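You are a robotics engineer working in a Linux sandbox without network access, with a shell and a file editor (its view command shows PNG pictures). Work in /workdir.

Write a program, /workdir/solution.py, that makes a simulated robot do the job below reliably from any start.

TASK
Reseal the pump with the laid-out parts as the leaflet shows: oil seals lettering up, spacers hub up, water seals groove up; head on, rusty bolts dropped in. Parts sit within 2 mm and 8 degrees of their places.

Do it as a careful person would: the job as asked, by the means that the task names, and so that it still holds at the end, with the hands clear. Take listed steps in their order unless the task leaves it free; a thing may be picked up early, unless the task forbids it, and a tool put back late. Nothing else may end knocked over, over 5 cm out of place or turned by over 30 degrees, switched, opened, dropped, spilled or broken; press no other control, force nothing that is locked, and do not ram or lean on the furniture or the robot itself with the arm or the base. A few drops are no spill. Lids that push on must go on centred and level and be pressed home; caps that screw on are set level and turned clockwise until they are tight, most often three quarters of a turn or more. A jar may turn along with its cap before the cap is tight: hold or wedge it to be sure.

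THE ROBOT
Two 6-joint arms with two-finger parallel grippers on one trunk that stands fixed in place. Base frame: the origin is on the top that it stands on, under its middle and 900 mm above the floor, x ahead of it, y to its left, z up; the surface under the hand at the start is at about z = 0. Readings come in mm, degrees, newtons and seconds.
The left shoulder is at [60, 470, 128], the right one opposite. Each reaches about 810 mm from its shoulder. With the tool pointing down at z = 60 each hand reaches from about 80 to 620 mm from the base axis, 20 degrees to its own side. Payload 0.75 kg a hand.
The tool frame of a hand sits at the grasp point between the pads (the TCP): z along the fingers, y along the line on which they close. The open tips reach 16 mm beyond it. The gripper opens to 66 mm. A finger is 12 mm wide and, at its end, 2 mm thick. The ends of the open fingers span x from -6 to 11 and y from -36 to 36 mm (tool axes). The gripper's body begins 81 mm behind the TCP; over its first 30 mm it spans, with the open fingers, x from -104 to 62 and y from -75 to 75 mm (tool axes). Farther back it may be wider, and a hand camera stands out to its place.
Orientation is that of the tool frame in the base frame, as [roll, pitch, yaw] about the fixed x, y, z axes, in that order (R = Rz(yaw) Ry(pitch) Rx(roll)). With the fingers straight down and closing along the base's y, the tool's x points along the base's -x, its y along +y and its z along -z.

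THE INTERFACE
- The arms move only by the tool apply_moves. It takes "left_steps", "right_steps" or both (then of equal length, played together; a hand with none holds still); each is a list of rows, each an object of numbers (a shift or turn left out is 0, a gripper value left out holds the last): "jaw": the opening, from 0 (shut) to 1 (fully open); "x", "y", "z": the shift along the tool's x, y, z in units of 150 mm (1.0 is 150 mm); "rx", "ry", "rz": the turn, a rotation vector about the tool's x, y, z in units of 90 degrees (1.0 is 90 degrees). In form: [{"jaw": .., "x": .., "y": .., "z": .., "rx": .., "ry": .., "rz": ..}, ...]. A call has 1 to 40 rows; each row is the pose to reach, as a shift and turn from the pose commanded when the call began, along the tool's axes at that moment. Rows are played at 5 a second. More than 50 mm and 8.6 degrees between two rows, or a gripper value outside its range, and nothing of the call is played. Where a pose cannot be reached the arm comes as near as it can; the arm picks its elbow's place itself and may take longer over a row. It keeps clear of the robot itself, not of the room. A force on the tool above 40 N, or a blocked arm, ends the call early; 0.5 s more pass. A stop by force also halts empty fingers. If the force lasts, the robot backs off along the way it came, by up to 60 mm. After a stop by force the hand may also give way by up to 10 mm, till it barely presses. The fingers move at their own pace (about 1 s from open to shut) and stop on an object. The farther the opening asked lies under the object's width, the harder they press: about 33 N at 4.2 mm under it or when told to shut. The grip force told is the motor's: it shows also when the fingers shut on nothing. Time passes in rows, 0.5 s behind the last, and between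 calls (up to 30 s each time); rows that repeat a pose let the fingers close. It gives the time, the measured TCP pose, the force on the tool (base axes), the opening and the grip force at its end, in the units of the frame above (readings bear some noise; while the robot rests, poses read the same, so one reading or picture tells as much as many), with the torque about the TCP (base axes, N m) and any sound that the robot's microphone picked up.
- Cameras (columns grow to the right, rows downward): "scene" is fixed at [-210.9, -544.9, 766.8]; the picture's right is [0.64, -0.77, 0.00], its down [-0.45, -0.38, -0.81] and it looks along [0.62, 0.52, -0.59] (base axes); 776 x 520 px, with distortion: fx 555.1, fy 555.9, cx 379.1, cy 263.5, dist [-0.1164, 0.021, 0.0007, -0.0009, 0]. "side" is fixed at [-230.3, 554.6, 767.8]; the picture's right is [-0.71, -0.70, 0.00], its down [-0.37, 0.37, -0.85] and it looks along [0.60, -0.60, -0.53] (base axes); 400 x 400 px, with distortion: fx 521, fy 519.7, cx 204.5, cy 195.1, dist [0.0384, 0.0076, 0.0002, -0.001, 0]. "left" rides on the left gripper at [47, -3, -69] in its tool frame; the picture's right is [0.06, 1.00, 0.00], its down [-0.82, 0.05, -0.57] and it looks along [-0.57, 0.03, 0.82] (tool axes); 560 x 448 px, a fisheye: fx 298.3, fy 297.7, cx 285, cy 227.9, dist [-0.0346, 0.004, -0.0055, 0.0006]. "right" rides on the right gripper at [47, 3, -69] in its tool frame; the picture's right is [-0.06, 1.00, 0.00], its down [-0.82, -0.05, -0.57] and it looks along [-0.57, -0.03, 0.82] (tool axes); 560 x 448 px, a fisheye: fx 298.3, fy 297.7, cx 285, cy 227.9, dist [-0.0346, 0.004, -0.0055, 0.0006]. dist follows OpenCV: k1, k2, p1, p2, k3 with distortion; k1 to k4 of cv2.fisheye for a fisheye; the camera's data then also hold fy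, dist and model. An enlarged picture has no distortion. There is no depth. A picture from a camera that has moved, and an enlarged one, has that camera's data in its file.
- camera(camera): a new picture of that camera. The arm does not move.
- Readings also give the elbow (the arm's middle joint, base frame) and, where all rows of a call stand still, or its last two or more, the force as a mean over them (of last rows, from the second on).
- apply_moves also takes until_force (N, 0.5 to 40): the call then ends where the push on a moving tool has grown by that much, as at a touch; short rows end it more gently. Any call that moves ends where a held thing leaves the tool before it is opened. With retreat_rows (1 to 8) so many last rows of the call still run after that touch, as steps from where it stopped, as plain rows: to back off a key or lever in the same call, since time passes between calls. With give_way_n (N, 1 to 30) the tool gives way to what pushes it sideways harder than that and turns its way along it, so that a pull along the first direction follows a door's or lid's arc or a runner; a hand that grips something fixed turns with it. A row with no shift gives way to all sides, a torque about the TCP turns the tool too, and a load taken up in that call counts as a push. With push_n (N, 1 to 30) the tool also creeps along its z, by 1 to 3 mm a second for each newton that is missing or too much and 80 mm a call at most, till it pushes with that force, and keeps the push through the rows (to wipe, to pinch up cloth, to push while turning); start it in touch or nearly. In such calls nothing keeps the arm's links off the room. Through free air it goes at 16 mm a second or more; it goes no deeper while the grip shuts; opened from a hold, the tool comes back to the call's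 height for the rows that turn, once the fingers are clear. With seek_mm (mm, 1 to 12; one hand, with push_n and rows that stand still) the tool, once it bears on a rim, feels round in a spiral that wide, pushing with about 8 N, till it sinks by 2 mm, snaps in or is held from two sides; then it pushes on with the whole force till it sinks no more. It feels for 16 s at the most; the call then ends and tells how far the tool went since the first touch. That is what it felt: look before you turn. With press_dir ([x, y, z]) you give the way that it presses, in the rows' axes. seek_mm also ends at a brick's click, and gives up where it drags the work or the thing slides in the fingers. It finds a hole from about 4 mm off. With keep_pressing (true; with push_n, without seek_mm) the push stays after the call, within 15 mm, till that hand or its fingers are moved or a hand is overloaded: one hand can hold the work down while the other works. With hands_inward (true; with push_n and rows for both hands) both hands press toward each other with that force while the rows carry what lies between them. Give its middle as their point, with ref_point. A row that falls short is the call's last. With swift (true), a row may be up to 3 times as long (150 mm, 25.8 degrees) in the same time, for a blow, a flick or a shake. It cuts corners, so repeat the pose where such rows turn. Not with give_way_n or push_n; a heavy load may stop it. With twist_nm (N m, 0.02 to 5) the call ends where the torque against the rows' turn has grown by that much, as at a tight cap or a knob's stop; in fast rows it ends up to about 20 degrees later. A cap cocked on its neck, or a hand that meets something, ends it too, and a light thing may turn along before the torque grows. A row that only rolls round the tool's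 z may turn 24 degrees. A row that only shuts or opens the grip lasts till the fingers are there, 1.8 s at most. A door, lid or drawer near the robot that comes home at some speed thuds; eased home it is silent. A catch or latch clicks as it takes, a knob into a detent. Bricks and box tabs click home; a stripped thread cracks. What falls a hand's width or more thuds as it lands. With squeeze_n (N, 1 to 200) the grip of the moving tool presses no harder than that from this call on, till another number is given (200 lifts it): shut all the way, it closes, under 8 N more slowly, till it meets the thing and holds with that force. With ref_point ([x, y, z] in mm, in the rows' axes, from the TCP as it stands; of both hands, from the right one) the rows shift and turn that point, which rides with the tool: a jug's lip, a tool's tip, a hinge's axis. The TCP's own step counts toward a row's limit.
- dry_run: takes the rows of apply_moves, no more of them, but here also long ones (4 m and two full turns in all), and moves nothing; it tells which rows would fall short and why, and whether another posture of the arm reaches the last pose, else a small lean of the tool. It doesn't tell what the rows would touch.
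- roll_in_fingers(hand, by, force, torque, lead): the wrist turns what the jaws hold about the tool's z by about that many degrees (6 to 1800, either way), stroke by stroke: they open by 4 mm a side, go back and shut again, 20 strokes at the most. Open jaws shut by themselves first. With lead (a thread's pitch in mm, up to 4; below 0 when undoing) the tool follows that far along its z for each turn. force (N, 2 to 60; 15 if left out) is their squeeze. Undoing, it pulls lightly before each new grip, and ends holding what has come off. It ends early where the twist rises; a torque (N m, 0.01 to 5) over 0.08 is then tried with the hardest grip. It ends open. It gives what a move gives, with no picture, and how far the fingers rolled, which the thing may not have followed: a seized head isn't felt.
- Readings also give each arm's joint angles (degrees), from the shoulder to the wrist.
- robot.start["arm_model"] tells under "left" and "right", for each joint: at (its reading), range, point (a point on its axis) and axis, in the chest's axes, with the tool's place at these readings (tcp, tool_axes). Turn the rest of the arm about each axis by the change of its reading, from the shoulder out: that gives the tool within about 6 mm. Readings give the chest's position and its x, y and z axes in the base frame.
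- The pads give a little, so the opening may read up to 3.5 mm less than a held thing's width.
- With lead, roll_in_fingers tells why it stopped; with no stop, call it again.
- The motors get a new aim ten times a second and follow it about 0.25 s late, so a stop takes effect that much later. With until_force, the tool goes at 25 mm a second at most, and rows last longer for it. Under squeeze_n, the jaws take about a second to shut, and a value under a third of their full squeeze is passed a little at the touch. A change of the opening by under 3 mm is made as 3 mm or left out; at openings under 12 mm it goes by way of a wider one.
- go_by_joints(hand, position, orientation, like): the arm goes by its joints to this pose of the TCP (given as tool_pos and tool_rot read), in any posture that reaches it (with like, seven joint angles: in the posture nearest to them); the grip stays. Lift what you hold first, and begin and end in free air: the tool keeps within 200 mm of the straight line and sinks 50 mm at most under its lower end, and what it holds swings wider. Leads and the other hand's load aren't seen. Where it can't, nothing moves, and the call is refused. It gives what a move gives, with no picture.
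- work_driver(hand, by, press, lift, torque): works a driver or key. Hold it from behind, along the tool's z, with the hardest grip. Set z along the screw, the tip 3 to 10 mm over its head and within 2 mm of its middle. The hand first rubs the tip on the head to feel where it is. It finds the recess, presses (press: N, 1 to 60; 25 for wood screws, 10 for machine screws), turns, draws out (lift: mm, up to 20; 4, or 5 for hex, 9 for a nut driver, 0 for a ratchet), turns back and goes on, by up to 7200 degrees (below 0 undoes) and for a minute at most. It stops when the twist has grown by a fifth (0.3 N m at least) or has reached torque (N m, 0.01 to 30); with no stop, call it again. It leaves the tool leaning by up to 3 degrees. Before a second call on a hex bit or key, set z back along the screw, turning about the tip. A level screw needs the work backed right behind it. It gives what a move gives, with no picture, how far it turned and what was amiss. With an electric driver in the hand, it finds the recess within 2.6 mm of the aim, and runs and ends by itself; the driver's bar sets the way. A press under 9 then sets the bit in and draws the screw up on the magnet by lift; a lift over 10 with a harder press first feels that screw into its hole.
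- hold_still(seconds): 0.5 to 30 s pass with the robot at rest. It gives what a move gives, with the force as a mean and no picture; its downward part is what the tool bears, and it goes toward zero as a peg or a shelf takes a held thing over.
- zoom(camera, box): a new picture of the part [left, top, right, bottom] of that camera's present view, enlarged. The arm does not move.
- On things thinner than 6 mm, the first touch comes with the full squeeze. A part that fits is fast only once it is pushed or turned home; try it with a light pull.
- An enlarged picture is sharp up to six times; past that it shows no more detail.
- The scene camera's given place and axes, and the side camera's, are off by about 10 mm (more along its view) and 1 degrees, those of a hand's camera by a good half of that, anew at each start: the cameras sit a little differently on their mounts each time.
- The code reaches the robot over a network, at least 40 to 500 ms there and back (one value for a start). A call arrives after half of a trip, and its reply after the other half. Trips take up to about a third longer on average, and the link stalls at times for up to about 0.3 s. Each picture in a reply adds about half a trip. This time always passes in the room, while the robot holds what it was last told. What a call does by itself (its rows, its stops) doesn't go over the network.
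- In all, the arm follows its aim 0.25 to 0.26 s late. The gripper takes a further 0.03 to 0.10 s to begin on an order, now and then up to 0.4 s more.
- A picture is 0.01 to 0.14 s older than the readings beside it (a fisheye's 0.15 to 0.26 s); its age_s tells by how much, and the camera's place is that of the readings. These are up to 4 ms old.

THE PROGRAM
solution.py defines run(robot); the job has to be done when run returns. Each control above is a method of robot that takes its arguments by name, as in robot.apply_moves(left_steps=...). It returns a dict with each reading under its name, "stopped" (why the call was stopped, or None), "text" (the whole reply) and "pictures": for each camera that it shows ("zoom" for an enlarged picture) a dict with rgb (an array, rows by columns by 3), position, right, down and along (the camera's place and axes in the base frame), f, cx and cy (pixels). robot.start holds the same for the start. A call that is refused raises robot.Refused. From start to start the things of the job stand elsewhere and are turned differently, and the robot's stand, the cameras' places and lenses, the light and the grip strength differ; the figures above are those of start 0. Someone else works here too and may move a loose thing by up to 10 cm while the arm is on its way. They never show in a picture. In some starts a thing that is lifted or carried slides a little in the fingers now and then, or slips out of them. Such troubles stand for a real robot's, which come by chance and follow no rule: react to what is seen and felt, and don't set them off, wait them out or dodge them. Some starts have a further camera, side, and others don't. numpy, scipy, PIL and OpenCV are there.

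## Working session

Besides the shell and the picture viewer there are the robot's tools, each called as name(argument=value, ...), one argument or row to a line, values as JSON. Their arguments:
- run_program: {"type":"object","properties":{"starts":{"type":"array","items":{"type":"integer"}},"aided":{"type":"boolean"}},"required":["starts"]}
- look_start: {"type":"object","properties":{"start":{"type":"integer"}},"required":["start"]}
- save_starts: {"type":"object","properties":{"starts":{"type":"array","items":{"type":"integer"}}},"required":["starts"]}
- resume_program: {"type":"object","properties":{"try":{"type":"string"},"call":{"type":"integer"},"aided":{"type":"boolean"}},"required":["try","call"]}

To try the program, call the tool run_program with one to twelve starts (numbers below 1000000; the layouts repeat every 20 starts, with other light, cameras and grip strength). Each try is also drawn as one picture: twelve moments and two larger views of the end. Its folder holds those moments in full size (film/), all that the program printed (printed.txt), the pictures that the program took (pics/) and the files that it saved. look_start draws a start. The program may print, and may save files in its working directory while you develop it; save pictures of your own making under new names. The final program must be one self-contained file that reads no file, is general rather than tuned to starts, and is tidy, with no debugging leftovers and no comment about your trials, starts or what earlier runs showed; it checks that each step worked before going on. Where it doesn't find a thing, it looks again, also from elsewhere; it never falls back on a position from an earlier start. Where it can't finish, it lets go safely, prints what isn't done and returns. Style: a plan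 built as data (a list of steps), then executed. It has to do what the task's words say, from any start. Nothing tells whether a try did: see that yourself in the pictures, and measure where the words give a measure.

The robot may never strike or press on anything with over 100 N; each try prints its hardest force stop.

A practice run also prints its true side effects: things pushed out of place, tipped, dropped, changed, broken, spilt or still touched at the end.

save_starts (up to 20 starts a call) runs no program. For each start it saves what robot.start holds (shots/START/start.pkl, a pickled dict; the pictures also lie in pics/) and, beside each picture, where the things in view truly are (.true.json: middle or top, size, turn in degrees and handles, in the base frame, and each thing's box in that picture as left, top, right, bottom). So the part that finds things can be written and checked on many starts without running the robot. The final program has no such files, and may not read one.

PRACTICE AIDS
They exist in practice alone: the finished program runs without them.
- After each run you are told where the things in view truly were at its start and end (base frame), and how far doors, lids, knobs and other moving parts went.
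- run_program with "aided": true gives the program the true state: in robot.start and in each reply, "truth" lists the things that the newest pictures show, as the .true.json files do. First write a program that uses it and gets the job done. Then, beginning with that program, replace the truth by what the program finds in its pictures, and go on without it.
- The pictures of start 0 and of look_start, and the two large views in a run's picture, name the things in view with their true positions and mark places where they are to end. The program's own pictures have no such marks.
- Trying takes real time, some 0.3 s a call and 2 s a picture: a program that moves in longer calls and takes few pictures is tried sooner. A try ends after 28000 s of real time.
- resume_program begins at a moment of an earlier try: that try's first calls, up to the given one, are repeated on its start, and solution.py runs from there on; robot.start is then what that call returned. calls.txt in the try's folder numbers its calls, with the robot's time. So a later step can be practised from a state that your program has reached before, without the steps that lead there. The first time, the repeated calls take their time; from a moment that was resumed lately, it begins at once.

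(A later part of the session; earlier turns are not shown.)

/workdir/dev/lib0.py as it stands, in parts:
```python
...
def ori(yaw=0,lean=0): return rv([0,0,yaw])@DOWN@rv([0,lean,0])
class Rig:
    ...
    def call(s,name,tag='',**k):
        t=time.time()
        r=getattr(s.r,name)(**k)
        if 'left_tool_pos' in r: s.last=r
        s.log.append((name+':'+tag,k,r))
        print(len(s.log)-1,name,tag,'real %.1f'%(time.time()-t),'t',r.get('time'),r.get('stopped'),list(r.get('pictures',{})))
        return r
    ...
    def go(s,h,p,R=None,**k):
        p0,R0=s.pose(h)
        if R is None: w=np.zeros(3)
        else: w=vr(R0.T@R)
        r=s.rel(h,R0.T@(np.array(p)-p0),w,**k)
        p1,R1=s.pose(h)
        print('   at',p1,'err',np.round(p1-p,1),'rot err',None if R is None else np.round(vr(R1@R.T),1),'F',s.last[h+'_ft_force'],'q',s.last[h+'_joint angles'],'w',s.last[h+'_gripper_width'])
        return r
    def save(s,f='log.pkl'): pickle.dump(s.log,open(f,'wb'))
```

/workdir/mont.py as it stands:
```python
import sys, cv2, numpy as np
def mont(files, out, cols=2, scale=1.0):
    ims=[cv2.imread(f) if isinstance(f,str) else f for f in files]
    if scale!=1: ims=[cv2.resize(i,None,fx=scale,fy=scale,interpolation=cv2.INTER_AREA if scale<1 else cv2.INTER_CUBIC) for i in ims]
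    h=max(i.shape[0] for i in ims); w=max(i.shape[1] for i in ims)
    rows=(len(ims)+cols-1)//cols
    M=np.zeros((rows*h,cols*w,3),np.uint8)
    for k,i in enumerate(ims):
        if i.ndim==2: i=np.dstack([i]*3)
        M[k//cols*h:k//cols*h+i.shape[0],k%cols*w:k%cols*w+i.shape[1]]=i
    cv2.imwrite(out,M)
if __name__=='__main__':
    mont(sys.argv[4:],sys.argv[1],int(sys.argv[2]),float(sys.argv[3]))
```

View /tmp/m.png

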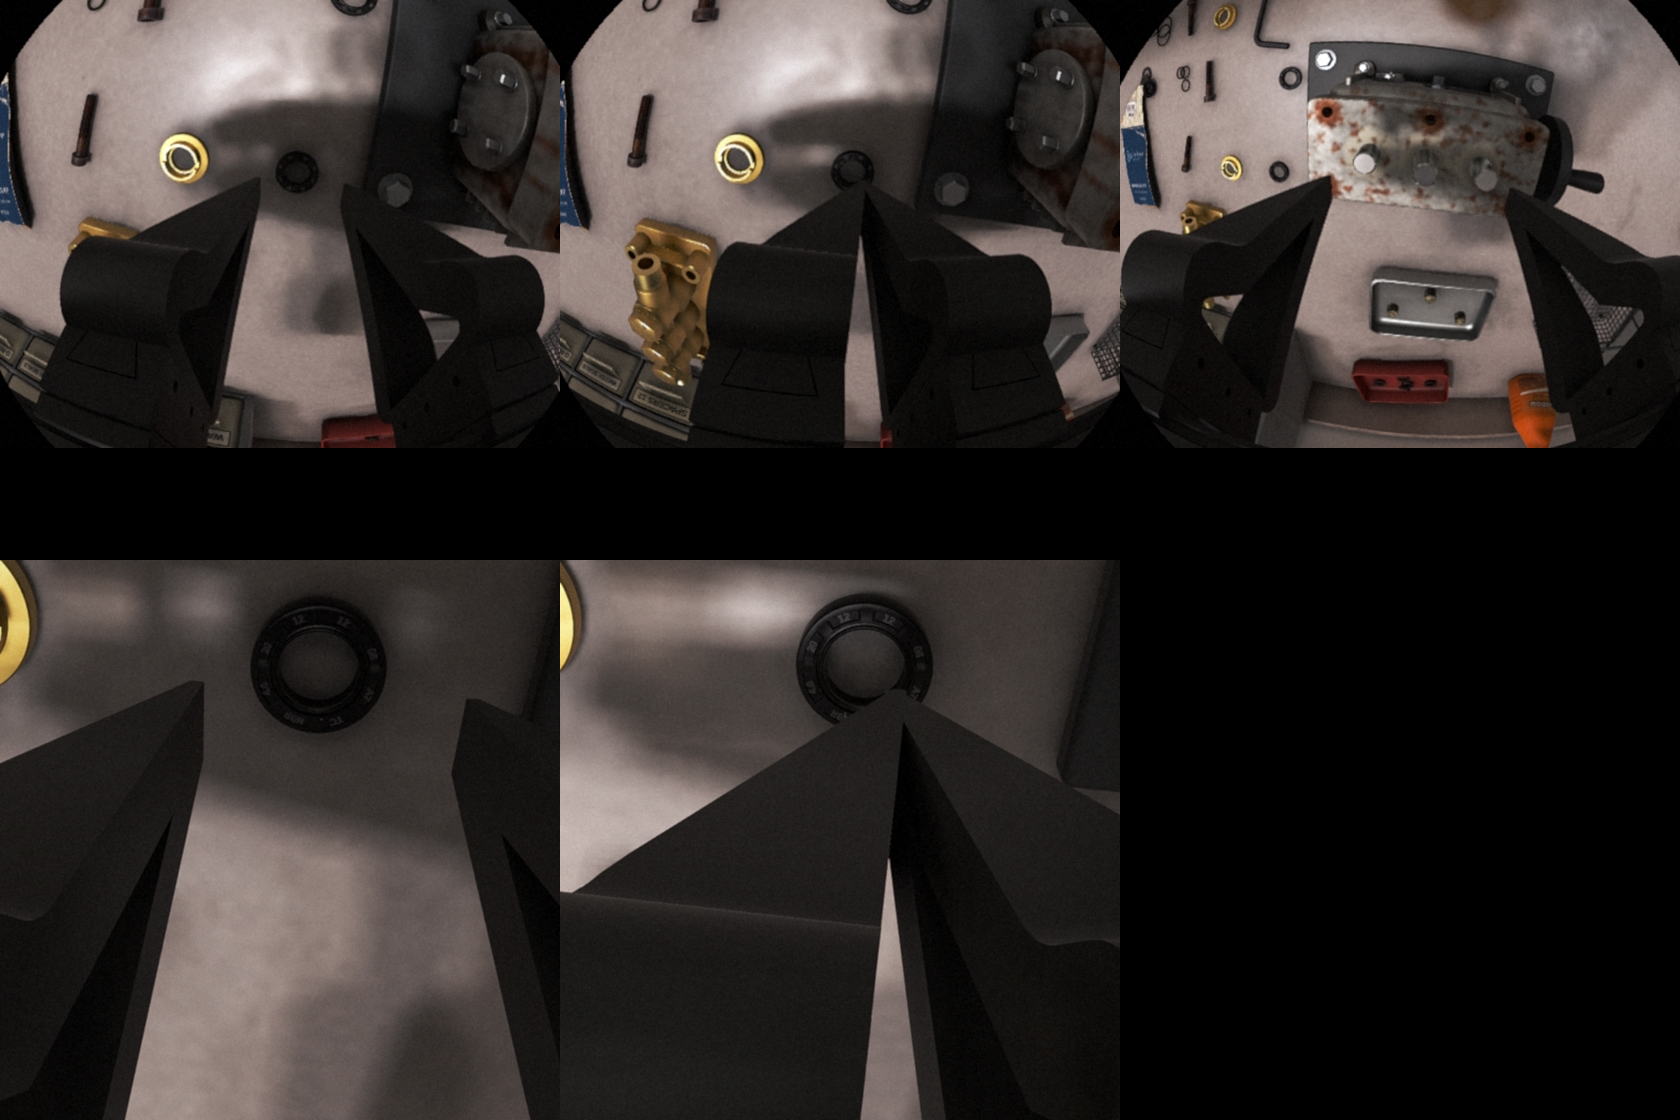

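```bash
cd /workdir; cat > solution.py <<'E'
import sys; sys.path.insert(0,'/workdir/dev')
from lib0 import *
def run(robot):
    import builtins
    f=open('out.txt','w'); import lib0; lib0.print=lambda *a: builtins.print(*a,file=f,flush=True)
    g=Rig(robot)
    try:
        g.go('right',[200,-400,250],ori(0))
        for p,yaw,lean in [([390,210,200],0,0),([390,210,130],0,0),([440,210,150],0,-25),([420,160,160],-45,0),([400,120,180],-90,0),
            ([380,60,180],-45,-20),([450,0,160],0,0),([520,50,160],0,-10),([450,-80,140],0,0),([350,-100,140],0,0),([280,0,140],0,0),([280,100,140],45,0),
            ([350,100,120],90,0),([380,150,160],90,-20),([380,200,160],45,-30),([390,200,170],0,25),([400,200,170],0,50),([400,200,170],0,0),([390,210,130],0,0),([441,84,140],0,0),([441,84,70],0,0),([350,20,70],0,0),([350,20,70],0,-30),([350,20,200],0,-30)]:
            g.go('left',p,ori(yaw,lean))
            g.call('camera',camera='left')
    finally: g.save()
E
```

```text
(no output)
```

run_program(
  starts=[0,1],
)

```text
start 0: the program ran to its end; ended at 58 s after 49 calls; force stops 0; side effects: none; picture: runs/004_start0/film.png
truly, at the start (base frame, mm): oil seal middle [211.0, -197.0, 2.0], turned 63.0 degrees; oil seal middle [441.0, 84.0, 2.0], turned 178.0 degrees; oil seal middle [355.0, 98.0, 2.0], turned 126.0 degrees; clean brass spacer middle [289.0, 27.0, 4.0], turned -12.0 degrees; clean brass spacer middle [439.0, 29.0, 4.0], turned 81.0 degrees; scuffed brass spacer middle [371.0, -260.0, 4.0], turned -100.0 degrees; water seal middle [343.0, -88.0, 4.0], turned -48.0 degrees; water seal middle [491.0, 51.0, 3.0], turned 167.0 degrees; water seal middle [265.0, -181.0, 3.0], turned -9.0 degrees; brass pump head middle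 [550.0, -29.0, 24.0], turned -9.0 degrees; rusty bolt middle [423.0, -32.0, 4.0], turned -19.0 degrees; rusty bolt middle [350.0, 10.0, 4.0], turned 0.0 degrees; rusty bolt middle [278.0, -18.0, 4.0], turned -179.0 degrees; rusty bolt middle [223.0, 19.0, 4.0], turned -124.0 degrees; rusty bolt middle [215.0, -69.0, 4.0], turned -72.0 degrees; right pump plunger middle [390.0, 180.0, 84.0], slid to -3.5 (shut -4.0, open 4.0)
truly, at the end (base frame, mm): oil seal middle [211.0, -197.0, 2.0], turned 63.0 degrees; oil seal middle [441.0, 84.0, 2.0], turned 178.0 degrees; oil seal middle [355.0, 98.0, 2.0], turned 126.0 degrees; clean brass spacer middle [289.0, 27.0, 4.0], turned -12.0 degrees; clean brass spacer middle [439.0, 29.0, 4.0], turned 81.0 degrees; scuffed brass spacer middle [371.0, -260.0, 4.0], turned -100.0 degrees; water seal middle [343.0, -88.0, 4.0], turned -48.0 degrees; water seal middle [491.0, 51.0, 3.0], turned 167.0 degrees; water seal middle [265.0, -181.0, 3.0], turned -9.0 degrees; brass pump head middle [550.0, -29.0, 24.0], turned -9.0 degrees; rusty bolt middle [423.0, -32.0, 4.0], turned -19.0 degrees; rusty bolt middle [350.0, 10.0, 4.0], turned 0.0 degrees; rusty bolt middle [278.0, -18.0, 4.0], turned -179.0 degrees; rusty bolt middle [223.0, 19.0, 4.0], turned -124.0 degrees; rusty bolt middle [215.0, -69.0, 4.0], turned -72.0 degrees; right pump plunger middle [390.0, 180.0, 84.0], slid to -3.5 (shut -4.0, open 4.0)
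truly, parts that move: right pump plunger slides from -4 (shut) to 4 (open) mm: -3.5 at the start, -3.5 to -3.5 on the way, -3.5 at the end; middle pump plunger slides from -4 (shut) to 4 (open) mm: 3.5 at the start, 3.5 to 3.5 on the way, 3.5 at the end

start 1: the program ran to its end; ended at 50 s after 49 calls; force stops 0; side effects: none; picture: runs/004_start1/film.png
truly, at the start (base frame, mm): oil seal middle [324.0, -214.0, 2.0], turned -2.0 degrees; oil seal middle [276.0, -209.0, 2.0], turned 106.0 degrees; oil seal middle [318.0, -80.0, 4.0], turned 34.0 degrees; clean brass spacer middle [543.0, -61.0, 4.0], turned -45.0 degrees; clean brass spacer middle [452.0, 40.0, 4.0], turned 134.0 degrees; scuffed brass spacer middle [463.0, -279.0, 4.0], turned 82.0 degrees; water seal middle [217.0, 67.0, 3.0], turned -147.0 degrees; water seal middle [390.0, -218.0, 3.0], turned 125.0 degrees; water seal middle [365.0, 61.0, 3.0], turned -22.0 degrees; brass pump head middle [561.0, 75.0, 24.0], turned 42.0 degrees; rusty bolt middle [475.0, -30.0, 4.0], turned 13.0 degrees; rusty bolt middle [322.0, 21.0, 4.0], turned -4.0 degrees; rusty bolt middle [285.0, -20.0, 4.0], turned -172.0 degrees; rusty bolt middle [227.0, 15.0, 4.0], turned -86.0 degrees; rusty bolt middle [319.0, -133.0, 4.0], turned -80.0 degrees; right pump plunger middle [390.0, 180.0, 84.0], slid to -3.5 (shut -4.0, open 4.0)
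truly, at the end (base frame, mm): oil seal middle [324.0, -214.0, 2.0], turned -2.0 degrees; oil seal middle [276.0, -209.0, 2.0], turned 106.0 degrees; oil seal middle [318.0, -80.0, 4.0], turned 34.0 degrees; clean brass spacer middle [543.0, -61.0, 4.0], turned -45.0 degrees; clean brass spacer middle [452.0, 40.0, 4.0], turned 134.0 degrees; scuffed brass spacer middle [463.0, -279.0, 4.0], turned 82.0 degrees; water seal middle [217.0, 67.0, 3.0], turned -147.0 degrees; water seal middle [390.0, -218.0, 3.0], turned 125.0 degrees; water seal middle [365.0, 61.0, 3.0], turned -22.0 degrees; brass pump head middle [561.0, 75.0, 24.0], turned 42.0 degrees; rusty bolt middle [475.0, -30.0, 4.0], turned 13.0 degrees; rusty bolt middle [322.0, 21.0, 4.0], turned -4.0 degrees; rusty bolt middle [285.0, -20.0, 4.0], turned -172.0 degrees; rusty bolt middle [227.0, 15.0, 4.0], turned -86.0 degrees; rusty bolt middle [319.0, -133.0, 4.0], turned -80.0 degrees; right pump plunger middle [390.0, 180.0, 84.0], slid to -3.5 (shut -4.0, open 4.0)
truly, parts that move: right pump plunger slides from -4 (shut) to 4 (open) mm: -3.5 at the start, -3.5 to -3.5 on the way, -3.5 at the end; middle pump plunger slides from -4 (shut) to 4 (open) mm: 3.5 at the start, 3.5 to 3.5 on the way, 3.5 at the end
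```

```bash
cd /workdir; cut -c1-190 runs/004_start0/out.txt | head -30; ls -la --time-style=full-iso runs/004_start*/out.txt runs/004_start*/solution.py; python3 mont.py /tmp/m.png 6 0.55 $(ls runs/004_start0/pics/*left.png | tail -24)
```

```text
1 apply_moves  real 2.6 t 2.7 None []
   at [ 201.3 -398.8  254.3] err [1.3 1.2 4.3] rot err [ 0.5 -0.4  0. ] F [5.2, 5.1, 4.8] q [26.5, -38.3, 0.0, 117.9, 0.3, 99.7, 26.5] w 66.0
2 apply_moves  real 2.2 t 4.8 None []
   at [389.8 208.7 195.6] err [-0.2 -1.3 -4.4] rot err [ 0.5  0.8 -0. ] F [12.6, -9.4, 4.1] q [38.3, 12.8, 0.0, 79.5, 0.1, 88.6, 38.3] w 66.0
3 camera  real 1.9 t None None ['left']
4 apply_moves  real 2.4 t 6.8 None []
   at [389.8 209.2 139.1] err [-0.2 -0.8  9.1] rot err [-1.  -1.1 -0.2] F [0.6, -1.8, 5.9] q [38.3, 12.6, 0.0, 90.7, 0.1, 75.3, 38.0] w 66.0
5 camera  real 1.7 t None None ['left']
6 apply_moves  real 1.8 t 9.0 None []
   at [442.4 213.5 139.6] err [  2.4   3.5 -10.4] rot err [0.8 1.2 0.6] F [11.7, -9.4, 1.5] q [40.7, 10.3, 0.0, 97.2, -19.3, 56.2, 49.6] w 66.0
7 camera  real 1.7 t None None ['left']
8 apply_moves  real 2.6 t 11.8 None []
   at [418.7 158.  166.1] err [-1.3 -2.   6.1] rot err [-0.6 -0.9 -0.2] F [-11.2, 10.9, -4.5] q [41.1, 23.1, 0.0, 69.8, -0.2, 86.0, -4.1] w 66.0
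9 camera  real 2.2 t None None ['left']
10 apply_moves  real 2.6 t 14.4 None []
   at [400.1 121.1 180.8] err [0.1 1.1 0.8] rot err [ 0.  -0.1  0.1] F [-12.0, 12.2, -5.5] q [45.7, 26.6, 0.0, 61.4, -0.1, 92.0, -44.2] w 66.0
11 camera  real 1.6 t None None ['left']
12 apply_moves  real 2.5 t 17.3 None []
   at [380.5  59.7 170.5] err [ 0.5 -0.3 -9.5] rot err [ 1.1  0.6 -0.3] F [7.0, -8.3, 0.8] q [53.1, 19.9, 0.0, 75.8, -3.0, 65.7, 8.5] w 66.0
13 camera  real 2.2 t None None ['left']
14 apply_moves  real 2.3 t 19.5 None []
   at [426.3  19.2 179.3] err [-23.7  19.2  19.3] rot err [ -4.1  -7.7 -15.8] F [-1.5, 1.5, 0.9] q [51.7, 51.5, 0.0, 17.2, -2.4, 102.9, 35.2] w 66.0
15 camera  real 3.4 t None None ['left']
16 apply_moves  real 1.2 t 20.9 None []
   at [430.9  23.5 170.1] err [-89.1 -26.5  10.1] rot err [ -1.5   2.9 -14.8] F [-3.9, 4.5, 0.5] q [51.3, 54.4, 0.0, 13.4, -3.0, 105.3, 35.7] w 66.0
17 camera  real 1.8 t None None ['left']
18 apply_moves  real 1.4 t 22.4 None []
   at [431.   23.4 170.1] err [-19.  103.4  30.1] rot err [ -2.8  -7.  -14.5] F [-0.8, -0.2, 1.3] q [51.3, 55.0, 0.0, 12.2, -3.0, 105.9, 35.7] w 66.0
19 camera  real 2.2 t None None ['left']
20 apply_moves  real 1.2 t 23.9 None []
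-rw-r--r-- 1 agent agent 5578 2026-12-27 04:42:07.443821444 +0000 runs/004_start0/out.txt
-rw-r--r-- 1 agent agent  924 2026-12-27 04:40:27.884380594 +0000 runs/004_start0/solution.py
-rw-r--r-- 1 agent agent 5582 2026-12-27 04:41:59.175821096 +0000 runs/004_start1/out.txt
-rw-r--r-- 1 agent agent  924 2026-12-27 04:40:27.519927423 +0000 runs/004_start1/solution.py
```

View /tmp/m.png

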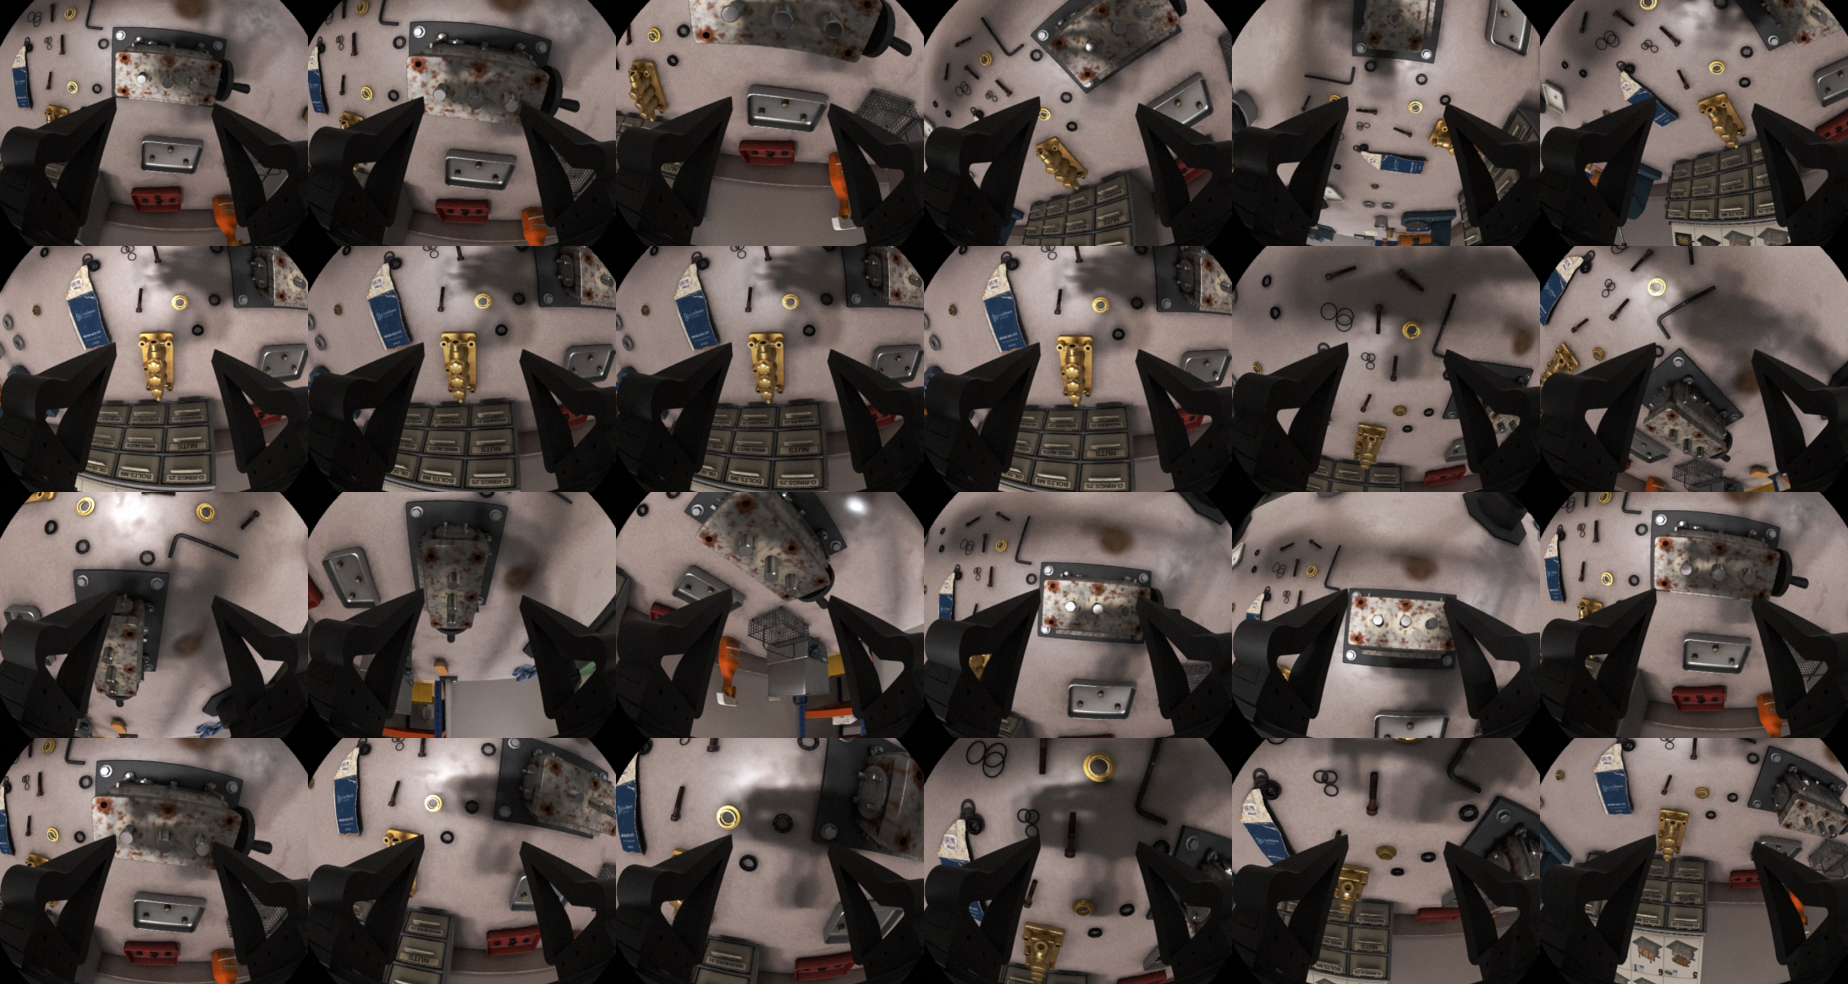

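```bash
cd /workdir; cat > dev/geo.py <<'E'
import numpy as np, cv2, pickle, json
from scipy.spatial.transform import Rotation as Rot
from lib0 import rpy, rv, vr, ori
def camR(p):
    R=np.array([p['right'],p['down'],p['along']],float).T
    u,_,v=np.linalg.svd(R); return u@v
def proj_c(p,X):
    X=np.asarray(X,float); fy=p.get('fy',p['f'])
    if p.get('model')=='fisheye':
        r=np.hypot(X[...,0],X[...,1])+1e-12; t=np.arctan2(r,X[...,2]); k=p['dist']; t2=t*t
        s=t*(1+t2*(k[0]+t2*(k[1]+t2*(k[2]+t2*k[3]))))/r
        return np.stack([p['cx']+p['f']*s*X[...,0],p['cy']+fy*s*X[...,1]],-1)
    x=X[...,0]/X[...,2]; y=X[...,1]/X[...,2]
    if p.get('model')=='radial':
        k=p['dist']; r2=x*x+y*y; s=1+r2*(k[0]+r2*(k[1]+r2*k[4]))
        x,y=x*s+2*k[2]*x*y+k[3]*(r2+2*x*x), y*s+k[2]*(r2+2*y*y)+2*k[3]*x*y
    return np.stack([p['cx']+p['f']*x,p['cy']+fy*y],-1)
def ray_c(p,uv):
    uv=np.asarray(uv,float); x=(uv[...,0]-p['cx'])/p['f']; y=(uv[...,1]-p['cy'])/p.get('fy',p['f'])
    if p.get('model')=='fisheye':
        d=np.hypot(x,y)+1e-12; t=d.copy(); k=p['dist']
        for _ in range(8):
            t2=t*t; t=d/(1+t2*(k[0]+t2*(k[1]+t2*(k[2]+t2*k[3]))))
        s=np.sin(t)/d; return np.stack([x*s,y*s,np.cos(t)],-1)
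    if p.get('model')=='radial':
        x0,y0=x,y;k=p['dist']
        for _ in range(10):
            r2=x*x+y*y; s=1+r2*(k[0]+r2*(k[1]+r2*k[4]))
            x,y=(x0-2*k[2]*x*y-k[3]*(r2+2*x*x))/s,(y0-k[2]*(r2+2*y*y)-2*k[3]*x*y)/s
    v=np.stack([x,y,np.ones_like(x)],-1); return v/np.linalg.norm(v,axis=-1,keepdims=True)
def proj(p,X,R=None,c=None):
    if R is None: R,c=camR(p),p['position']
    return proj_c(p,(np.asarray(X,float)-c)@R)
def truth(i):
    T={}
    for c in ['scene','left','right','side']:
        for th in json.load(open(f'/workdir/shots/{i%20}/pics/000_{c}.true.json'))['things']: T[(th['name'],tuple(th['centre']))]=th
    return list(T.values())
def shots(log,hand):
    out=[];last=None
    for n,k,r in log:
        if 'left_tool_pos' in r: last=r
        for c,p in r.get('pictures',{}).items():
            if c==hand or (c=='zoom' and k['camera']==hand): out.append((p,last,n))
    return out
E
cat > dev/ba.py <<'E'
import sys; from geo import *
from scipy.optimize import least_squares
from scipy.sparse import lil_matrix
run=sys.argv[1]; hand='left'
log=pickle.load(open(f'/workdir/runs/{run}/log.pkl','rb')); S=shots(log,hand)
G=np.array([cv2.cvtColor(p['rgb'],cv2.COLOR_RGB2GRAY) for p,_,_ in S])
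mask=(cv2.erode((np.percentile(G,85,axis=0)>60).astype(np.uint8),np.ones((13,13)))*255)
sift=cv2.SIFT_create(contrastThreshold=0.015)
F=[]
for (p,_,_),g in zip(S,G):
    g2=cv2.resize((255*(g/255.)**0.6).astype(np.uint8),None,fx=2,fy=2,interpolation=cv2.INTER_CUBIC)
    k,d=sift.detectAndCompute(g2,cv2.resize(mask,None,fx=2,fy=2))
    uv=(np.array([a.pt for a in k])-0.25+0.5)/2-0.5
    d=np.sqrt(d/d.sum(1,keepdims=True)); F.append((uv,d,ray_c(p,uv)))
par={}
def find(a):
    while par.setdefault(a,a)!=a: a=par[a]
    return a
bf=cv2.BFMatcher()
for i in range(len(S)):
    for j in range(i):
        m=[a for a,b in bf.knnMatch(F[i][1],F[j][1],k=2) if a.distance<0.75*b.distance]
        if len(m)<15: continue
        a=np.array([x.queryIdx for x in m]); b=np.array([x.trainIdx for x in m])
        ra=F[i][2][a]@camR(S[i][0]).T; rb=F[j][2][b]@camR(S[j][0]).T
        t=S[j][0]['position']-S[i][0]['position']
        if np.linalg.norm(t)<15: continue
        n=np.cross(t,ra); n/=np.linalg.norm(n,axis=1,keepdims=True)
        ok=np.abs((n*rb).sum(1))<0.1
        a,b=a[ok],b[ok]
        if len(a)<12: continue
        A=F[i][2][a];B=F[j][2][b]
        E,inl=cv2.findEssentialMat(A[:,:2]/A[:,2:],B[:,:2]/B[:,2:],np.eye(3),cv2.RANSAC,0.999,0.003)
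        if inl.sum()<12: continue
        for x,y in zip(a[inl[:,0]>0],b[inl[:,0]>0]): par[find((i,x))]=find((j,y))
tr={}
for a in list(par): tr.setdefault(find(a),[]).append(a)
tr=[t for t in tr.values() if len(t)>=3 and len({i for i,_ in t})==len(t)]
R0=[camR(p) for p,_,_ in S]; C0=np.array([p['position'] for p,_,_ in S])
def tri(t,R,C):
    A=np.zeros((3,3));b=np.zeros(3)
    for i,k in t:
        d=R[i]@F[i][2][k]; M=np.eye(3)-np.outer(d,d); A+=M; b+=M@C[i]
    return np.linalg.solve(A,b), np.linalg.eigvalsh(A)[0]
tr=[t for t in tr if tri(t,R0,C0)[1]>0.03]
X=np.array([tri(t,R0,C0)[0] for t in tr])
ci=np.array([i for t in tr for i,_ in t]); pi=np.array([n for n,t in enumerate(tr) for _ in t]); ry=np.array([F[i][2][k] for t in tr for i,k in t])
N=len(S); R=np.array(R0); C=C0.copy()
def skew(v):
    M=np.zeros(v.shape[:-1]+(3,3)); M[...,0,1]=-v[...,2];M[...,0,2]=v[...,1];M[...,1,0]=v[...,2];M[...,1,2]=-v[...,0];M[...,2,0]=-v[...,1];M[...,2,1]=v[...,0]; return M
import scipy.sparse as sp, scipy.sparse.linalg as sl
for it,sc in enumerate([20,10,10,5,5,3,2,2,1,1,1,.7,.7,.5,.5,.5,.5,.5]):
    D=X[pi]-C[ci]; L=np.linalg.norm(D,axis=1); d=D/L[:,None]; o=np.einsum('nij,nj->ni',R[ci],ry)
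    e=(d-o)*300; en=np.linalg.norm(e,axis=1); w=1/np.sqrt(1+(en/sc)**2)
    P=(np.eye(3)-d[:,:,None]*d[:,None,:])/L[:,None,None]*300
    blocks=np.concatenate([skew(o)*300,-P,P],2)*w[:,None,None]
    cols=np.concatenate([ci[:,None]*6+np.arange(6),N*6+pi[:,None]*3+np.arange(3)],1)
    J=sp.csr_matrix((blocks.ravel(),(np.repeat(np.arange(len(ci)*3),9),np.repeat(cols,3,0).ravel())),shape=(len(ci)*3,N*6+3*len(X)))
    pr=np.r_[np.tile([1,1,1,1e-4,1e-4,1e-4],N),np.full(3*len(X),1e-5)]
    r0=np.r_[np.c_[np.zeros((N,3)),C-C0].ravel(),np.zeros(3*len(X))]
    dx=sl.spsolve((J.T@J+sp.diags(pr)).tocsc(),-J.T@(e*w[:,None]).ravel()-pr*r0)
    a=dx[:6*N].reshape(N,6); R=Rot.from_rotvec(a[:,:3]).as_matrix()@R; C=C+a[:,3:]; X=X+dx[6*N:].reshape(-1,3)
print(len(tr),'tracks',np.median(en),np.mean(en<1),np.bincount(ci[en<1]))
pickle.dump((R,C,X),open(f'/workdir/runs/{run}/ba.pkl','wb'))
E
cd dev; time python3 ba.py 004_start0; python3 ba.py 004_start1
```

```text
819 tracks 0.22155563651420007 0.9246947082767978 [250 248 193  89 159 121 219 235 246 226 229  50 144  52  45  72 185 155
 231 143 241  71  68 133 284]
624 tracks 0.2518132592992033 0.8875 [167 170 140  60 135 123 170 155 144 155 154  10 107  34  22  53 144 123
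 154 122 167  54  52  70 155]
real	0m20.219s
user	0m28.720s
sys	0m0.762s
```

```bash
cd /workdir; cat > dev/gauge.py <<'E'
import sys; from geo import *
run=sys.argv[1]; st=int(run.split('start')[1])
log=pickle.load(open(f'/workdir/runs/{run}/log.pkl','rb')); S=shots(log,'left')
R,C,X=pickle.load(open(f'/workdir/runs/{run}/ba.pkl','rb'))
T=[t for t in truth(st) if 'seal' in t['name'] and t['tilt']==0 or 'spacer' in t['name']]
def patch(p,R,C,c,half,res):
    g=np.arange(-half,half+res/2,res); P=np.stack([c[0]+g[None,:]+0*g[:,None],c[1]+g[:,None]+0*g[None,:],np.full((len(g),)*2,c[2])],-1)
    uv=proj(p,P,R,C).astype(np.float32); return cv2.remap(p['rgb'],uv[...,0],uv[...,1],cv2.INTER_LINEAR),g,uv
for it,half in enumerate([40,22,16,15]):
    A=[];B=[]
    for t in T:
        c=np.array(t['centre'],float); c[2]=3 if 'seal' in t['name'] else 2.5; rays=[]
        for i,(p,_,_) in enumerate(S):
            v=(c-C[i])/np.linalg.norm(c-C[i])
            if v[2]>-0.8: continue
            im,g,uv=patch(p,R[i],C[i],c,half+(0 if 'seal' in t['name'] else 3),0.5)
            u=uv[len(g)//2,len(g)//2]
            if not(30<u[0]<530 and 20<u[1]<(170 if abs(u[0]-300)>70 else 400)): continue
            im=im.astype(np.float32)
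            if 'seal' in t['name']: f=-im.mean(2); r0,r1=6,10
            else: f=(im[...,0]+im[...,1]-2*im[...,2])/(im.sum(2)+30); r0,r1=6.5,13
            k=np.arange(-(r1+2),r1+2.1,0.5); rr=np.hypot(k[:,None],k[None,:]); tm=((rr>r0)&(rr<r1)).astype(np.float32)
            m=cv2.matchTemplate(f,cv2.GaussianBlur(tm,(0,0),1.5),cv2.TM_CCOEFF_NORMED); _,mx,_,l=cv2.minMaxLoc(m)
            if mx<0.7: continue
            q=c+[g[l[0]+len(k)//2],g[l[1]+len(k)//2],0]; d=q-C[i]; rays.append((C[i],d/np.linalg.norm(d)))
        if len(rays)<3: continue
        w=np.ones(len(rays))
        for _ in range(10):
            M=np.array([np.eye(3)-np.outer(d,d) for _,d in rays])*w[:,None,None]; P=np.linalg.solve(M.sum(0),sum(m@o for m,(o,_) in zip(M,rays)))
            e=np.array([np.linalg.norm(np.cross(P-o,d)) for o,d in rays]); w=1/(0.3+e)**2
        if np.linalg.eigvalsh(M.sum(0))[0]/w.sum()<0.03: continue
        A.append(P);B.append(c)
    A=np.array(A);B=np.array(B); a=A-A.mean(0); b=B-B.mean(0)
    Q=Rot.align_vectors(b,a)[0].as_matrix(); s=(b*(a@Q.T)).sum()/(a*a).sum()
    f=lambda P:(P-A.mean(0))@Q.T*s+B.mean(0)
    print(len(A),'scale',s,'rot',vr(Q).round(2),'res',np.abs(f(A)-B).max(0).round(2))
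    R=Q@R; C=f(C); X=f(X)
pickle.dump((R,C,X),open(f'/workdir/runs/{run}/ba2.pkl','wb'))
np.set_printoptions(suppress=True,linewidth=200)
for i,(p,r,_) in enumerate(S):
    dR=R[i]@camR(p).T; tp=np.array(r['left_tool_pos']); tcp=C[i]+dR@(tp-p['position'])
    print(i,tp,np.array(r['left_joint angles'])[[0,1,3,4,5,6]].round(0),'drot',vr(dR).round(1),'dtcp',(tcp-tp).round(1))
E
cd dev; python3 gauge.py 004_start0; python3 gauge.py 004_start1
```

```text
4 scale 1.0515610022570956 rot [-1.65 -0.44  1.15] res [0.15 0.14 0.02]
4 scale 1.0021041117147047 rot [-0.47 -0.15 -0.11] res [0.19 0.19 0.06]
4 scale 1.0003295177654106 rot [-0.1   0.09  0.  ] res [0.06 0.04 0.  ]
4 scale 1.0002786042926723 rot [-0.04  0.03 -0.01] res [0.06 0.04 0.03]
0 [336.  106.  244.5] [ 53.  22.  57.   0. 102.  52.] drot [-1.7  3.   0.5] dtcp [-10.7  -8.   13.6]
1 [389.8 208.7 195.6] [38. 13. 80.  0. 89. 38.] drot [-2.7  2.4  1.6] dtcp [-10.5  -7.5  15.3]
2 [389.8 209.2 139.1] [38. 13. 91.  0. 75. 38.] drot [-2.6  2.3  2.4] dtcp [-10.8  -5.5  14.8]
3 [442.4 213.5 139.6] [ 41.  10.  97. -19.  56.  50.] drot [-2.2  2.4  2.5] dtcp [-14.4  -2.2   7.3]
4 [418.7 158.  166.1] [41. 23. 70. -0. 86. -4.] drot [-2.6  2.5  1.6] dtcp [-12.2   1.1  13.8]
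5 [400.1 121.1 180.8] [ 46.  27.  61.  -0.  92. -44.] drot [-2.4  2.8  1.3] dtcp [-9.   7.3 12.5]
6 [380.5  59.7 170.5] [53. 20. 76. -3. 66.  8.] drot [-1.8  3.1  1.8] dtcp [-13.4   4.7   8. ]
7 [426.3  19.2 179.3] [ 52.  52.  17.  -2. 103.  35.] drot [-1.7  2.8 -0.1] dtcp [-9.6 -3.  11. ]
8 [430.9  23.5 170.1] [ 51.  54.  13.  -3. 105.  36.] drot [-1.5  2.9 -0.3] dtcp [-8.8 -4.2 10.9]
9 [431.   23.4 170.1] [ 51.  55.  12.  -3. 106.  36.] drot [-1.6  2.8 -0.3] dtcp [-8.4 -4.  11.3]
10 [428.3  20.7 165.7] [ 52.  55.  13.  -3. 105.  37.] drot [-1.6  2.8 -0.3] dtcp [-8.1 -4.4 11.5]
11 [279.3  -0.4 130.7] [65. 36. 56. -0. 90. 65.] drot [-1.   3.6  1.4] dtcp [-9.8 -4.6 10.1]
12 [278.8  97.8 143.4] [ 59.  15.  86.   0.  78. 104.] drot [-1.2  3.3  2.3] dtcp [-5.4 -8.4 12.2]
13 [346.2 104.9 126. ] [ 52.  22.  79.   0.  78. 142.] drot [-1.6  3.   2.4] dtcp [ 3.  -6.1 12.2]
14 [381.1 148.3 160.7] [ 50.  31.  61. -12. 104. 139.] drot [-1.7  3.1  1.4] dtcp [ 2.6 -9.2  6.6]
15 [382.1 198.4 153.9] [ 54.  16.  89. -30.  83. 104.] drot [-1.5  3.3  2.3] dtcp [-9.7 -8.4  1.8]
16 [387.7 201.5 176.4] [ 33.  27.  65.  14. 108.  34.] drot [-3.   2.1  1.7] dtcp [-3.1 -6.6 20.2]
17 [395.9 199.4 170.9] [ 30.  41.  48.  24. 126.  38.] drot [-3.2  1.8  1.7] dtcp [ 2.9 -4.5 21.8]
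18 [401.  199.9 162.9] [38. 16. 81.  0. 84. 38.] drot [-2.6  2.4  1.9] dtcp [-10.2  -6.5  15.2]
19 [389.9 210.8 130.4] [38. 14. 91. -0. 75. 39.] drot [-2.5  2.3  2.5] dtcp [-10.5  -5.6  14.8]
20 [439.9  85.8 147.3] [46. 40. 45. -0. 94. 46.] drot [-2.2  2.8  1. ] dtcp [-8.6 -5.  12.9]
21 [441.7  81.1  74.4] [45. 42. 54.  0. 83. 45.] drot [-2.3  2.7  1.9] dtcp [-7.8 -3.1 12.7]
22 [347.6  21.1  53.7] [57. 42. 60. -0. 80. 57.] drot [-1.5  3.2  2.2] dtcp [-8.5 -3.1 11.2]
23 [351.9  21.5  70.9] [ 67.  32.  79. -32.  61.  81.] drot [-0.5  3.5  2.7] dtcp [-13.1   2.   -0.7]
24 [350.4  22.1 197.7] [ 67.  27.  63. -28.  79.  69.] drot [-0.7  3.6  1. ] dtcp [-14.4  -3.2  -0.7]
3 scale 1.0977867758240696 rot [-4.63 -0.01  1.22] res [0.04 0.16 0.  ]
2 scale 0.9993324522666316 rot [-0.18  0.    0.14] res [0. 0. 0.]
2 scale 1.0034342204966236 rot [ 5.66 -0.5  -0.02] res [0. 0. 0.]
2 scale 1.0005972165061712 rot [ 1.7694e+02 -7.0900e+00 -8.0000e-02] res [0. 0. 0.]
0 [329.8 124.4 244.2] [ 52.  17.  64.   0. 100.  52.] drot [176.3 -11.3   5.9] dtcp [  -8.2 -110.5 -491.6]
1 [391.4 207.9 194.9] [38. 13. 79.  0. 89. 38.] drot [175.5 -13.    4. ] dtcp [ -12.9 -283.6 -395.6]
2 [388.9 209.3 137. ] [38. 13. 91.  0. 75. 38.] drot [175.5 -14.8   3.8] dtcp [ -12.9 -288.3 -279.7]
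3 [441.  210.9 142.3] [ 41.  10.  97. -19.  56.  49.] drot [175.  -14.4   4. ] dtcp [ -15.1 -301.  -286. ]
4 [418.1 163.  165.5] [41. 22. 71. -0. 86. -4.] drot [175.5 -13.2   4.5] dtcp [ -10.6 -198.4 -334.6]
5 [399.9 119.1 181.1] [ 46.  27.  61.   0.  92. -44.] drot [175.8 -12.4   5.4] dtcp [  -8.6 -110.1 -364.3]
6 [381.3  58.6 170.6] [53. 20. 75. -3. 66.  8.] drot [175.7 -13.2   6.7] dtcp [  -2.2   10.9 -342.4]
7 [424.2  20.7 168. ] [ 52.  52.  20.  -3. 102.  35.] drot [173.6  -9.8   2.3] dtcp [   5.4   86.6 -358.9]
8 [433.6  22.2 168.8] [ 51.  54.  15.  -3. 103.  36.] drot [174.5 -10.    3.6] dtcp [   3.9   82.  -348. ]
9 [433.   23.5 167.3] [ 51.  53.  16.  -3. 104.  36.] drot [176.1 -10.4   5.9] dtcp [   0.5   75.9 -332.3]
10 [431.4  22.9 161.2] [ 51.  53.  18.  -3. 103.  36.] drot [176.2 -10.5   6. ] dtcp [  -0.3   76.2 -319.8]
11 [276.8   1.9 131.8] [65. 35. 56. -0. 90. 65.] drot [179.  -13.8   9.7] dtcp [  -4.   125.8 -251. ]
12 [281.1  95.3 146.4] [ 59.  15.  86.   0.  78. 104.] drot [176.7 -14.5   6.6] dtcp [  -5.9  -51.8 -295. ]
13 [349.2 103.8 126.1] [ 52.  22.  78.   0.  78. 142.] drot [176.2 -14.4   5.4] dtcp [  -4.8  -78.1 -253.8]
14 [378.1 147.7 160.6] [ 51.  31.  61. -12. 104. 140.] drot [176.4 -12.5   4.7] dtcp [  -9.6 -167.9 -318. ]
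15 [384.2 199.6 153.3] [ 53.  15.  89. -30.  82. 104.] drot [175.8 -13.6   5.1] dtcp [ -17.2 -273.5 -301.2]
16 [387.7 200.8 176.2] [ 33.  27.  64.  14. 108.  35.] drot [175.9 -13.3   3.2] dtcp [  -9.5 -270.5 -360. ]
17 [394.6 199.9 171. ] [ 30.  40.  49.  24. 125.  38.] drot [176.3 -13.1   2.8] dtcp [  -8.1 -272.4 -350.1]
18 [402.4 200.1 163.4] [38. 16. 80.  0. 84. 38.] drot [175.5 -13.7   4. ] dtcp [ -12.  -270.  -332.5]
19 [390.4 209.6 131.2] [38. 14. 91. -0. 75. 38.] drot [175.5 -14.9   3.7] dtcp [ -13.1 -289.2 -268. ]
20 [439.3  85.8 145.9] [46. 40. 44. -0. 95. 45.] drot [175.8 -12.    5. ] dtcp [  -3.   -48.1 -292.1]
21 [442.6  82.7  74.5] [45. 42. 55. -0. 82. 46.] drot [175.8 -14.    4.9] dtcp [  -2.6  -44.  -149.2]
22 [348.1  20.7  54.5] [57. 42. 59. -0. 80. 57.] drot [176.5 -14.8   6.4] dtcp [   1.1   87.7 -107. ]
23 [350.8  20.4  69.9] [ 67.  32.  78. -31.  61.  81.] drot [176.6 -14.9   7.5] dtcp [  -0.8   81.8 -129.7]
24 [349.3  23.7 197.1] [ 67.  26.  64. -28.  78.  70.] drot [176.6 -11.5   7.8] dtcp [  -1.    82.  -384.8]/workdir/dev/gauge.py:34: UserWarning: Optimal rotation is not uniquely or poorly defined for the given sets of vectors.
  Q=Rot.align_vectors(b,a)[0].as_matrix(); s=(b*(a@Q.T)).sum()/(a*a).sum()
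```

```bash
cd /workdir; cat > dev/kfit.py <<'E'
import sys; from geo import *
from scipy.optimize import least_squares
np.set_printoptions(suppress=True,linewidth=200,precision=2)
IDX=[0,1,3,4,5,6]
def chain(m,q):
    R=np.eye(3);t=np.zeros(3); ax=[];pt=[]
    for k,j in enumerate(IDX):
        a=np.array(m['axis'][j]);a/=np.linalg.norm(a);p=np.array(m['point'][j])+[0,0,128]
        ax.append(R@a);pt.append(R@p+t)
        Q=rv(a*(q[k]-m['at'][j])); t=R@(p-Q@p)+t; R=R@Q
    return np.array(ax),np.array(pt),R@(np.array(m['tcp'])+[0,0,128])+t,R@np.array(m['tool_axes']).T
for run,f in [('004_start0','ba2'),('004_start1','ba')]:
    log=pickle.load(open(f'/workdir/runs/{run}/log.pkl','rb')); S=shots(log,'left'); m=log[0][2]['arm_model']['left']
    R,C,X=pickle.load(open(f'/workdir/runs/{run}/{f}.pkl','rb'))
    D=[]
    for p,r,_ in S:
        q=np.array(r['left_joint angles'])[IDX]; ax,pt,tcp,Rt=chain(m,q)
        D.append((q,ax,pt,tcp,Rt,np.array(r['left_tool_pos']),rpy(r['left_tool_rot']),camR(p),p['position']))
    print('fk err',np.abs([d[3]-d[5] for d in D]).max(0),np.abs([vr(d[4]@d[6].T) for d in D]).max(0))
    if f=='ba2':
        d=D[0]; print('mount',d[6].T@(d[8]-d[5]),d[6].T@d[7]); print(np.array(chain(m,np.zeros(6))[:2]),chain(m,np.zeros(6))[2:])
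    def tau(d):
        q,ax,pt,tcp,Rt=d[:5]
        ms=[(1,0.8,(pt[1]+pt[2])/2),(2,0.32,pt[2]*0.6+pt[4]*0.4),(3,0.41,pt[4]*0.8+pt[2]*0.2),(4,0.12,pt[4]+Rt[:,2]*40),(5,0.55,tcp-Rt[:,2]*100-Rt[:,0]*12)]
        return np.array([sum(ax[j]@np.cross((c-pt[j])/1000,[0,0,-9.8*mm]) for k,mm,c in ms if k>=j) for j in range(6)])
    TA=np.array([tau(d) for d in D])
    dq=np.vstack([np.zeros(6),np.diff([d[0] for d in D],axis=0)])
    for mode in ['off','off+sag','off+sag+sign']:
        def res(x,full=False):
            out=[]
            for i,d in enumerate(D):
                e=x[:6].copy()
                if 'sag' in mode: e=e+x[19:25]*TA[i]
                if 'sign' in mode: e=e+x[25:31]*np.tanh(TA[i]/0.03)+x[31:37]*np.tanh(dq[i]/0.5)
                _,_,t1,R1=chain(m,d[0]+e); dR=R1@d[4].T
                c=t1+dR@(d[8]-d[5]+d[6]@x[6:9]); Rc=dR@d[7]@rv(x[9:12])
                G=rv(x[12:15]); cc=G@(C[i]-[400,100,0])*(1+x[18]/100)+x[15:18]+[400,100,0]
                out.append(np.r_[c-cc,vr(Rc@(G@R[i]).T)*4])
            out=np.array(out)
            if full: return out
            gp=np.array([3,3,3,1,1,1,3.]) if f=='ba2' else 1e-3
            return np.r_[out.ravel(),x[:6]*0.1,x[6:9]*0.03,x[9:12]*0.3,x[12:19]*gp,x[19:]*0.1]
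        s=least_squares(res,np.zeros(37),loss='soft_l1'); x=s.x; o=res(x,True)
        print(run,mode,'rms pos',np.sqrt((o[:,:3]**2).mean(0)),'rot',np.sqrt((o[:,3:]**2).mean(0))/4,'med',np.median(np.abs(o),0))
        print('  off',x[:6],'mount',x[6:12],'gauge',x[12:19],'\n  sag',x[19:25],'sign',x[25:31],'dir',x[31:37])
E
cd dev; python3 kfit.py
```

```text
fk err [0.53 0.49 0.67] [0.11 0.1  0.09]
mount [ 46.5   -3.2  -68.76] [[ 0.06 -0.82 -0.57]
 [ 1.    0.05  0.03]
 [ 0.   -0.58  0.82]]
[[[  0.     0.    -1.  ]
  [ -0.     1.     0.  ]
  [ -0.     1.    -0.  ]
  [  0.     0.    -1.  ]
  [ -0.     1.     0.  ]
  [ -0.     0.    -1.  ]]

 [[ 60.   470.    80.  ]
  [ 60.   470.   128.  ]
  [119.55 470.05 428.06]
  [119.55 470.03 628.09]
  [119.59 470.02 728.09]
  [119.67 470.01 832.8 ]]] (array([119.63, 469.98, 927.82]), array([[ 1.,  0., -0.],
       [-0.,  1., -0.],
       [ 0.,  0.,  1.]]))
004_start0 off rms pos [0.5  0.57 0.54] rot [0.07 0.06 0.05] med [0.41 0.38 0.38 0.18 0.18 0.09]
  off [-1.73 -0.31  0.98  4.42 -0.53 -0.07] mount [  6.97  -5.72 -11.65  -0.12  -0.14   0.09] gauge [-0.88  0.32  0.17  0.63 -1.39 -0.91 -0.78] 
  sag [0. 0. 0. 0. 0. 0.] sign [0. 0. 0. 0. 0. 0.] dir [0. 0. 0. 0. 0. 0.]
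004_start0 off+sag rms pos [0.53 0.54 0.46] rot [0.07 0.07 0.06] med [0.38 0.34 0.35 0.2  0.25 0.09]
  off [-1.72 -0.62  0.39  4.4  -0.49 -0.04] mount [  6.99  -5.73 -11.76  -0.13  -0.15   0.11] gauge [-0.83  0.32  0.18  0.47 -1.   -0.83 -0.74] 
  sag [ 0.    0.04  0.19  0.02 -0.17  1.45] sign [0. 0. 0. 0. 0. 0.] dir [0. 0. 0. 0. 0. 0.]
004_start0 off+sag+sign rms pos [0.49 0.52 0.45] rot [0.07 0.07 0.05] med [0.38 0.32 0.23 0.19 0.16 0.11]
  off [-1.71 -0.35  0.33  4.4  -0.51 -0.01] mount [  7.    -5.68 -11.73  -0.14  -0.15   0.12] gauge [-0.81  0.3   0.19  0.41 -0.9  -0.66 -0.78] 
  sag [-0.    0.05  0.12  0.07 -0.48  0.03] sign [-0.   -0.35  0.33 -0.02  0.06  0.87] dir [-0.   -0.04 -0.08 -0.01 -0.07 -0.01]
fk err [0.58 0.59 0.52] [0.13 0.11 0.12]
004_start1 off rms pos [0.45 1.31 5.37] rot [0.97 0.1  0.23] med [0.3  0.3  0.35 0.18 0.15 0.38]
  off [31.52  0.4  -0.43  5.97 -1.33  1.6 ] mount [-0.49 -1.6  -0.92 -0.05 -0.08 -0.17] gauge [  -3.94    0.47  -32.1  -258.58 -152.03  -16.89    9.79] 
  sag [0. 0. 0. 0. 0. 0.] sign [0. 0. 0. 0. 0. 0.] dir [0. 0. 0. 0. 0. 0.]
004_start1 off+sag rms pos [0.45 1.31 5.36] rot [0.97 0.1  0.23] med [0.3  0.28 0.38 0.19 0.16 0.4 ]
  off [31.56  0.42 -0.77  5.97 -1.33  1.61] mount [-0.52 -1.59 -0.87 -0.05 -0.09 -0.15] gauge [  -3.92    0.47  -32.14 -258.88 -152.08  -17.15    9.8 ] 
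  sag [ 0.   -0.    0.1   0.05 -0.04  2.89] sign [0. 0. 0. 0. 0. 0.] dir [0. 0. 0. 0. 0. 0.]
004_start1 off+sag+sign rms pos [0.42 1.28 5.35] rot [0.93 0.09 0.16] med [0.25 0.23 0.31 0.31 0.17 0.34]
  off [32.44  0.04 -0.53  5.92 -1.17  1.82] mount [-0.64 -1.56 -1.65 -0.04 -0.26 -0.01] gauge [  -4.07    0.36  -33.05 -266.37 -153.87  -13.77    9.73] 
  sag [-0.    0.03  0.14 -0.03 -0.7   0.12] sign [ 0.    0.04 -0.53 -0.05  0.03  4.13] dir [-0.03 -0.06 -0.05 -0.04 -0.13  0.03]
```

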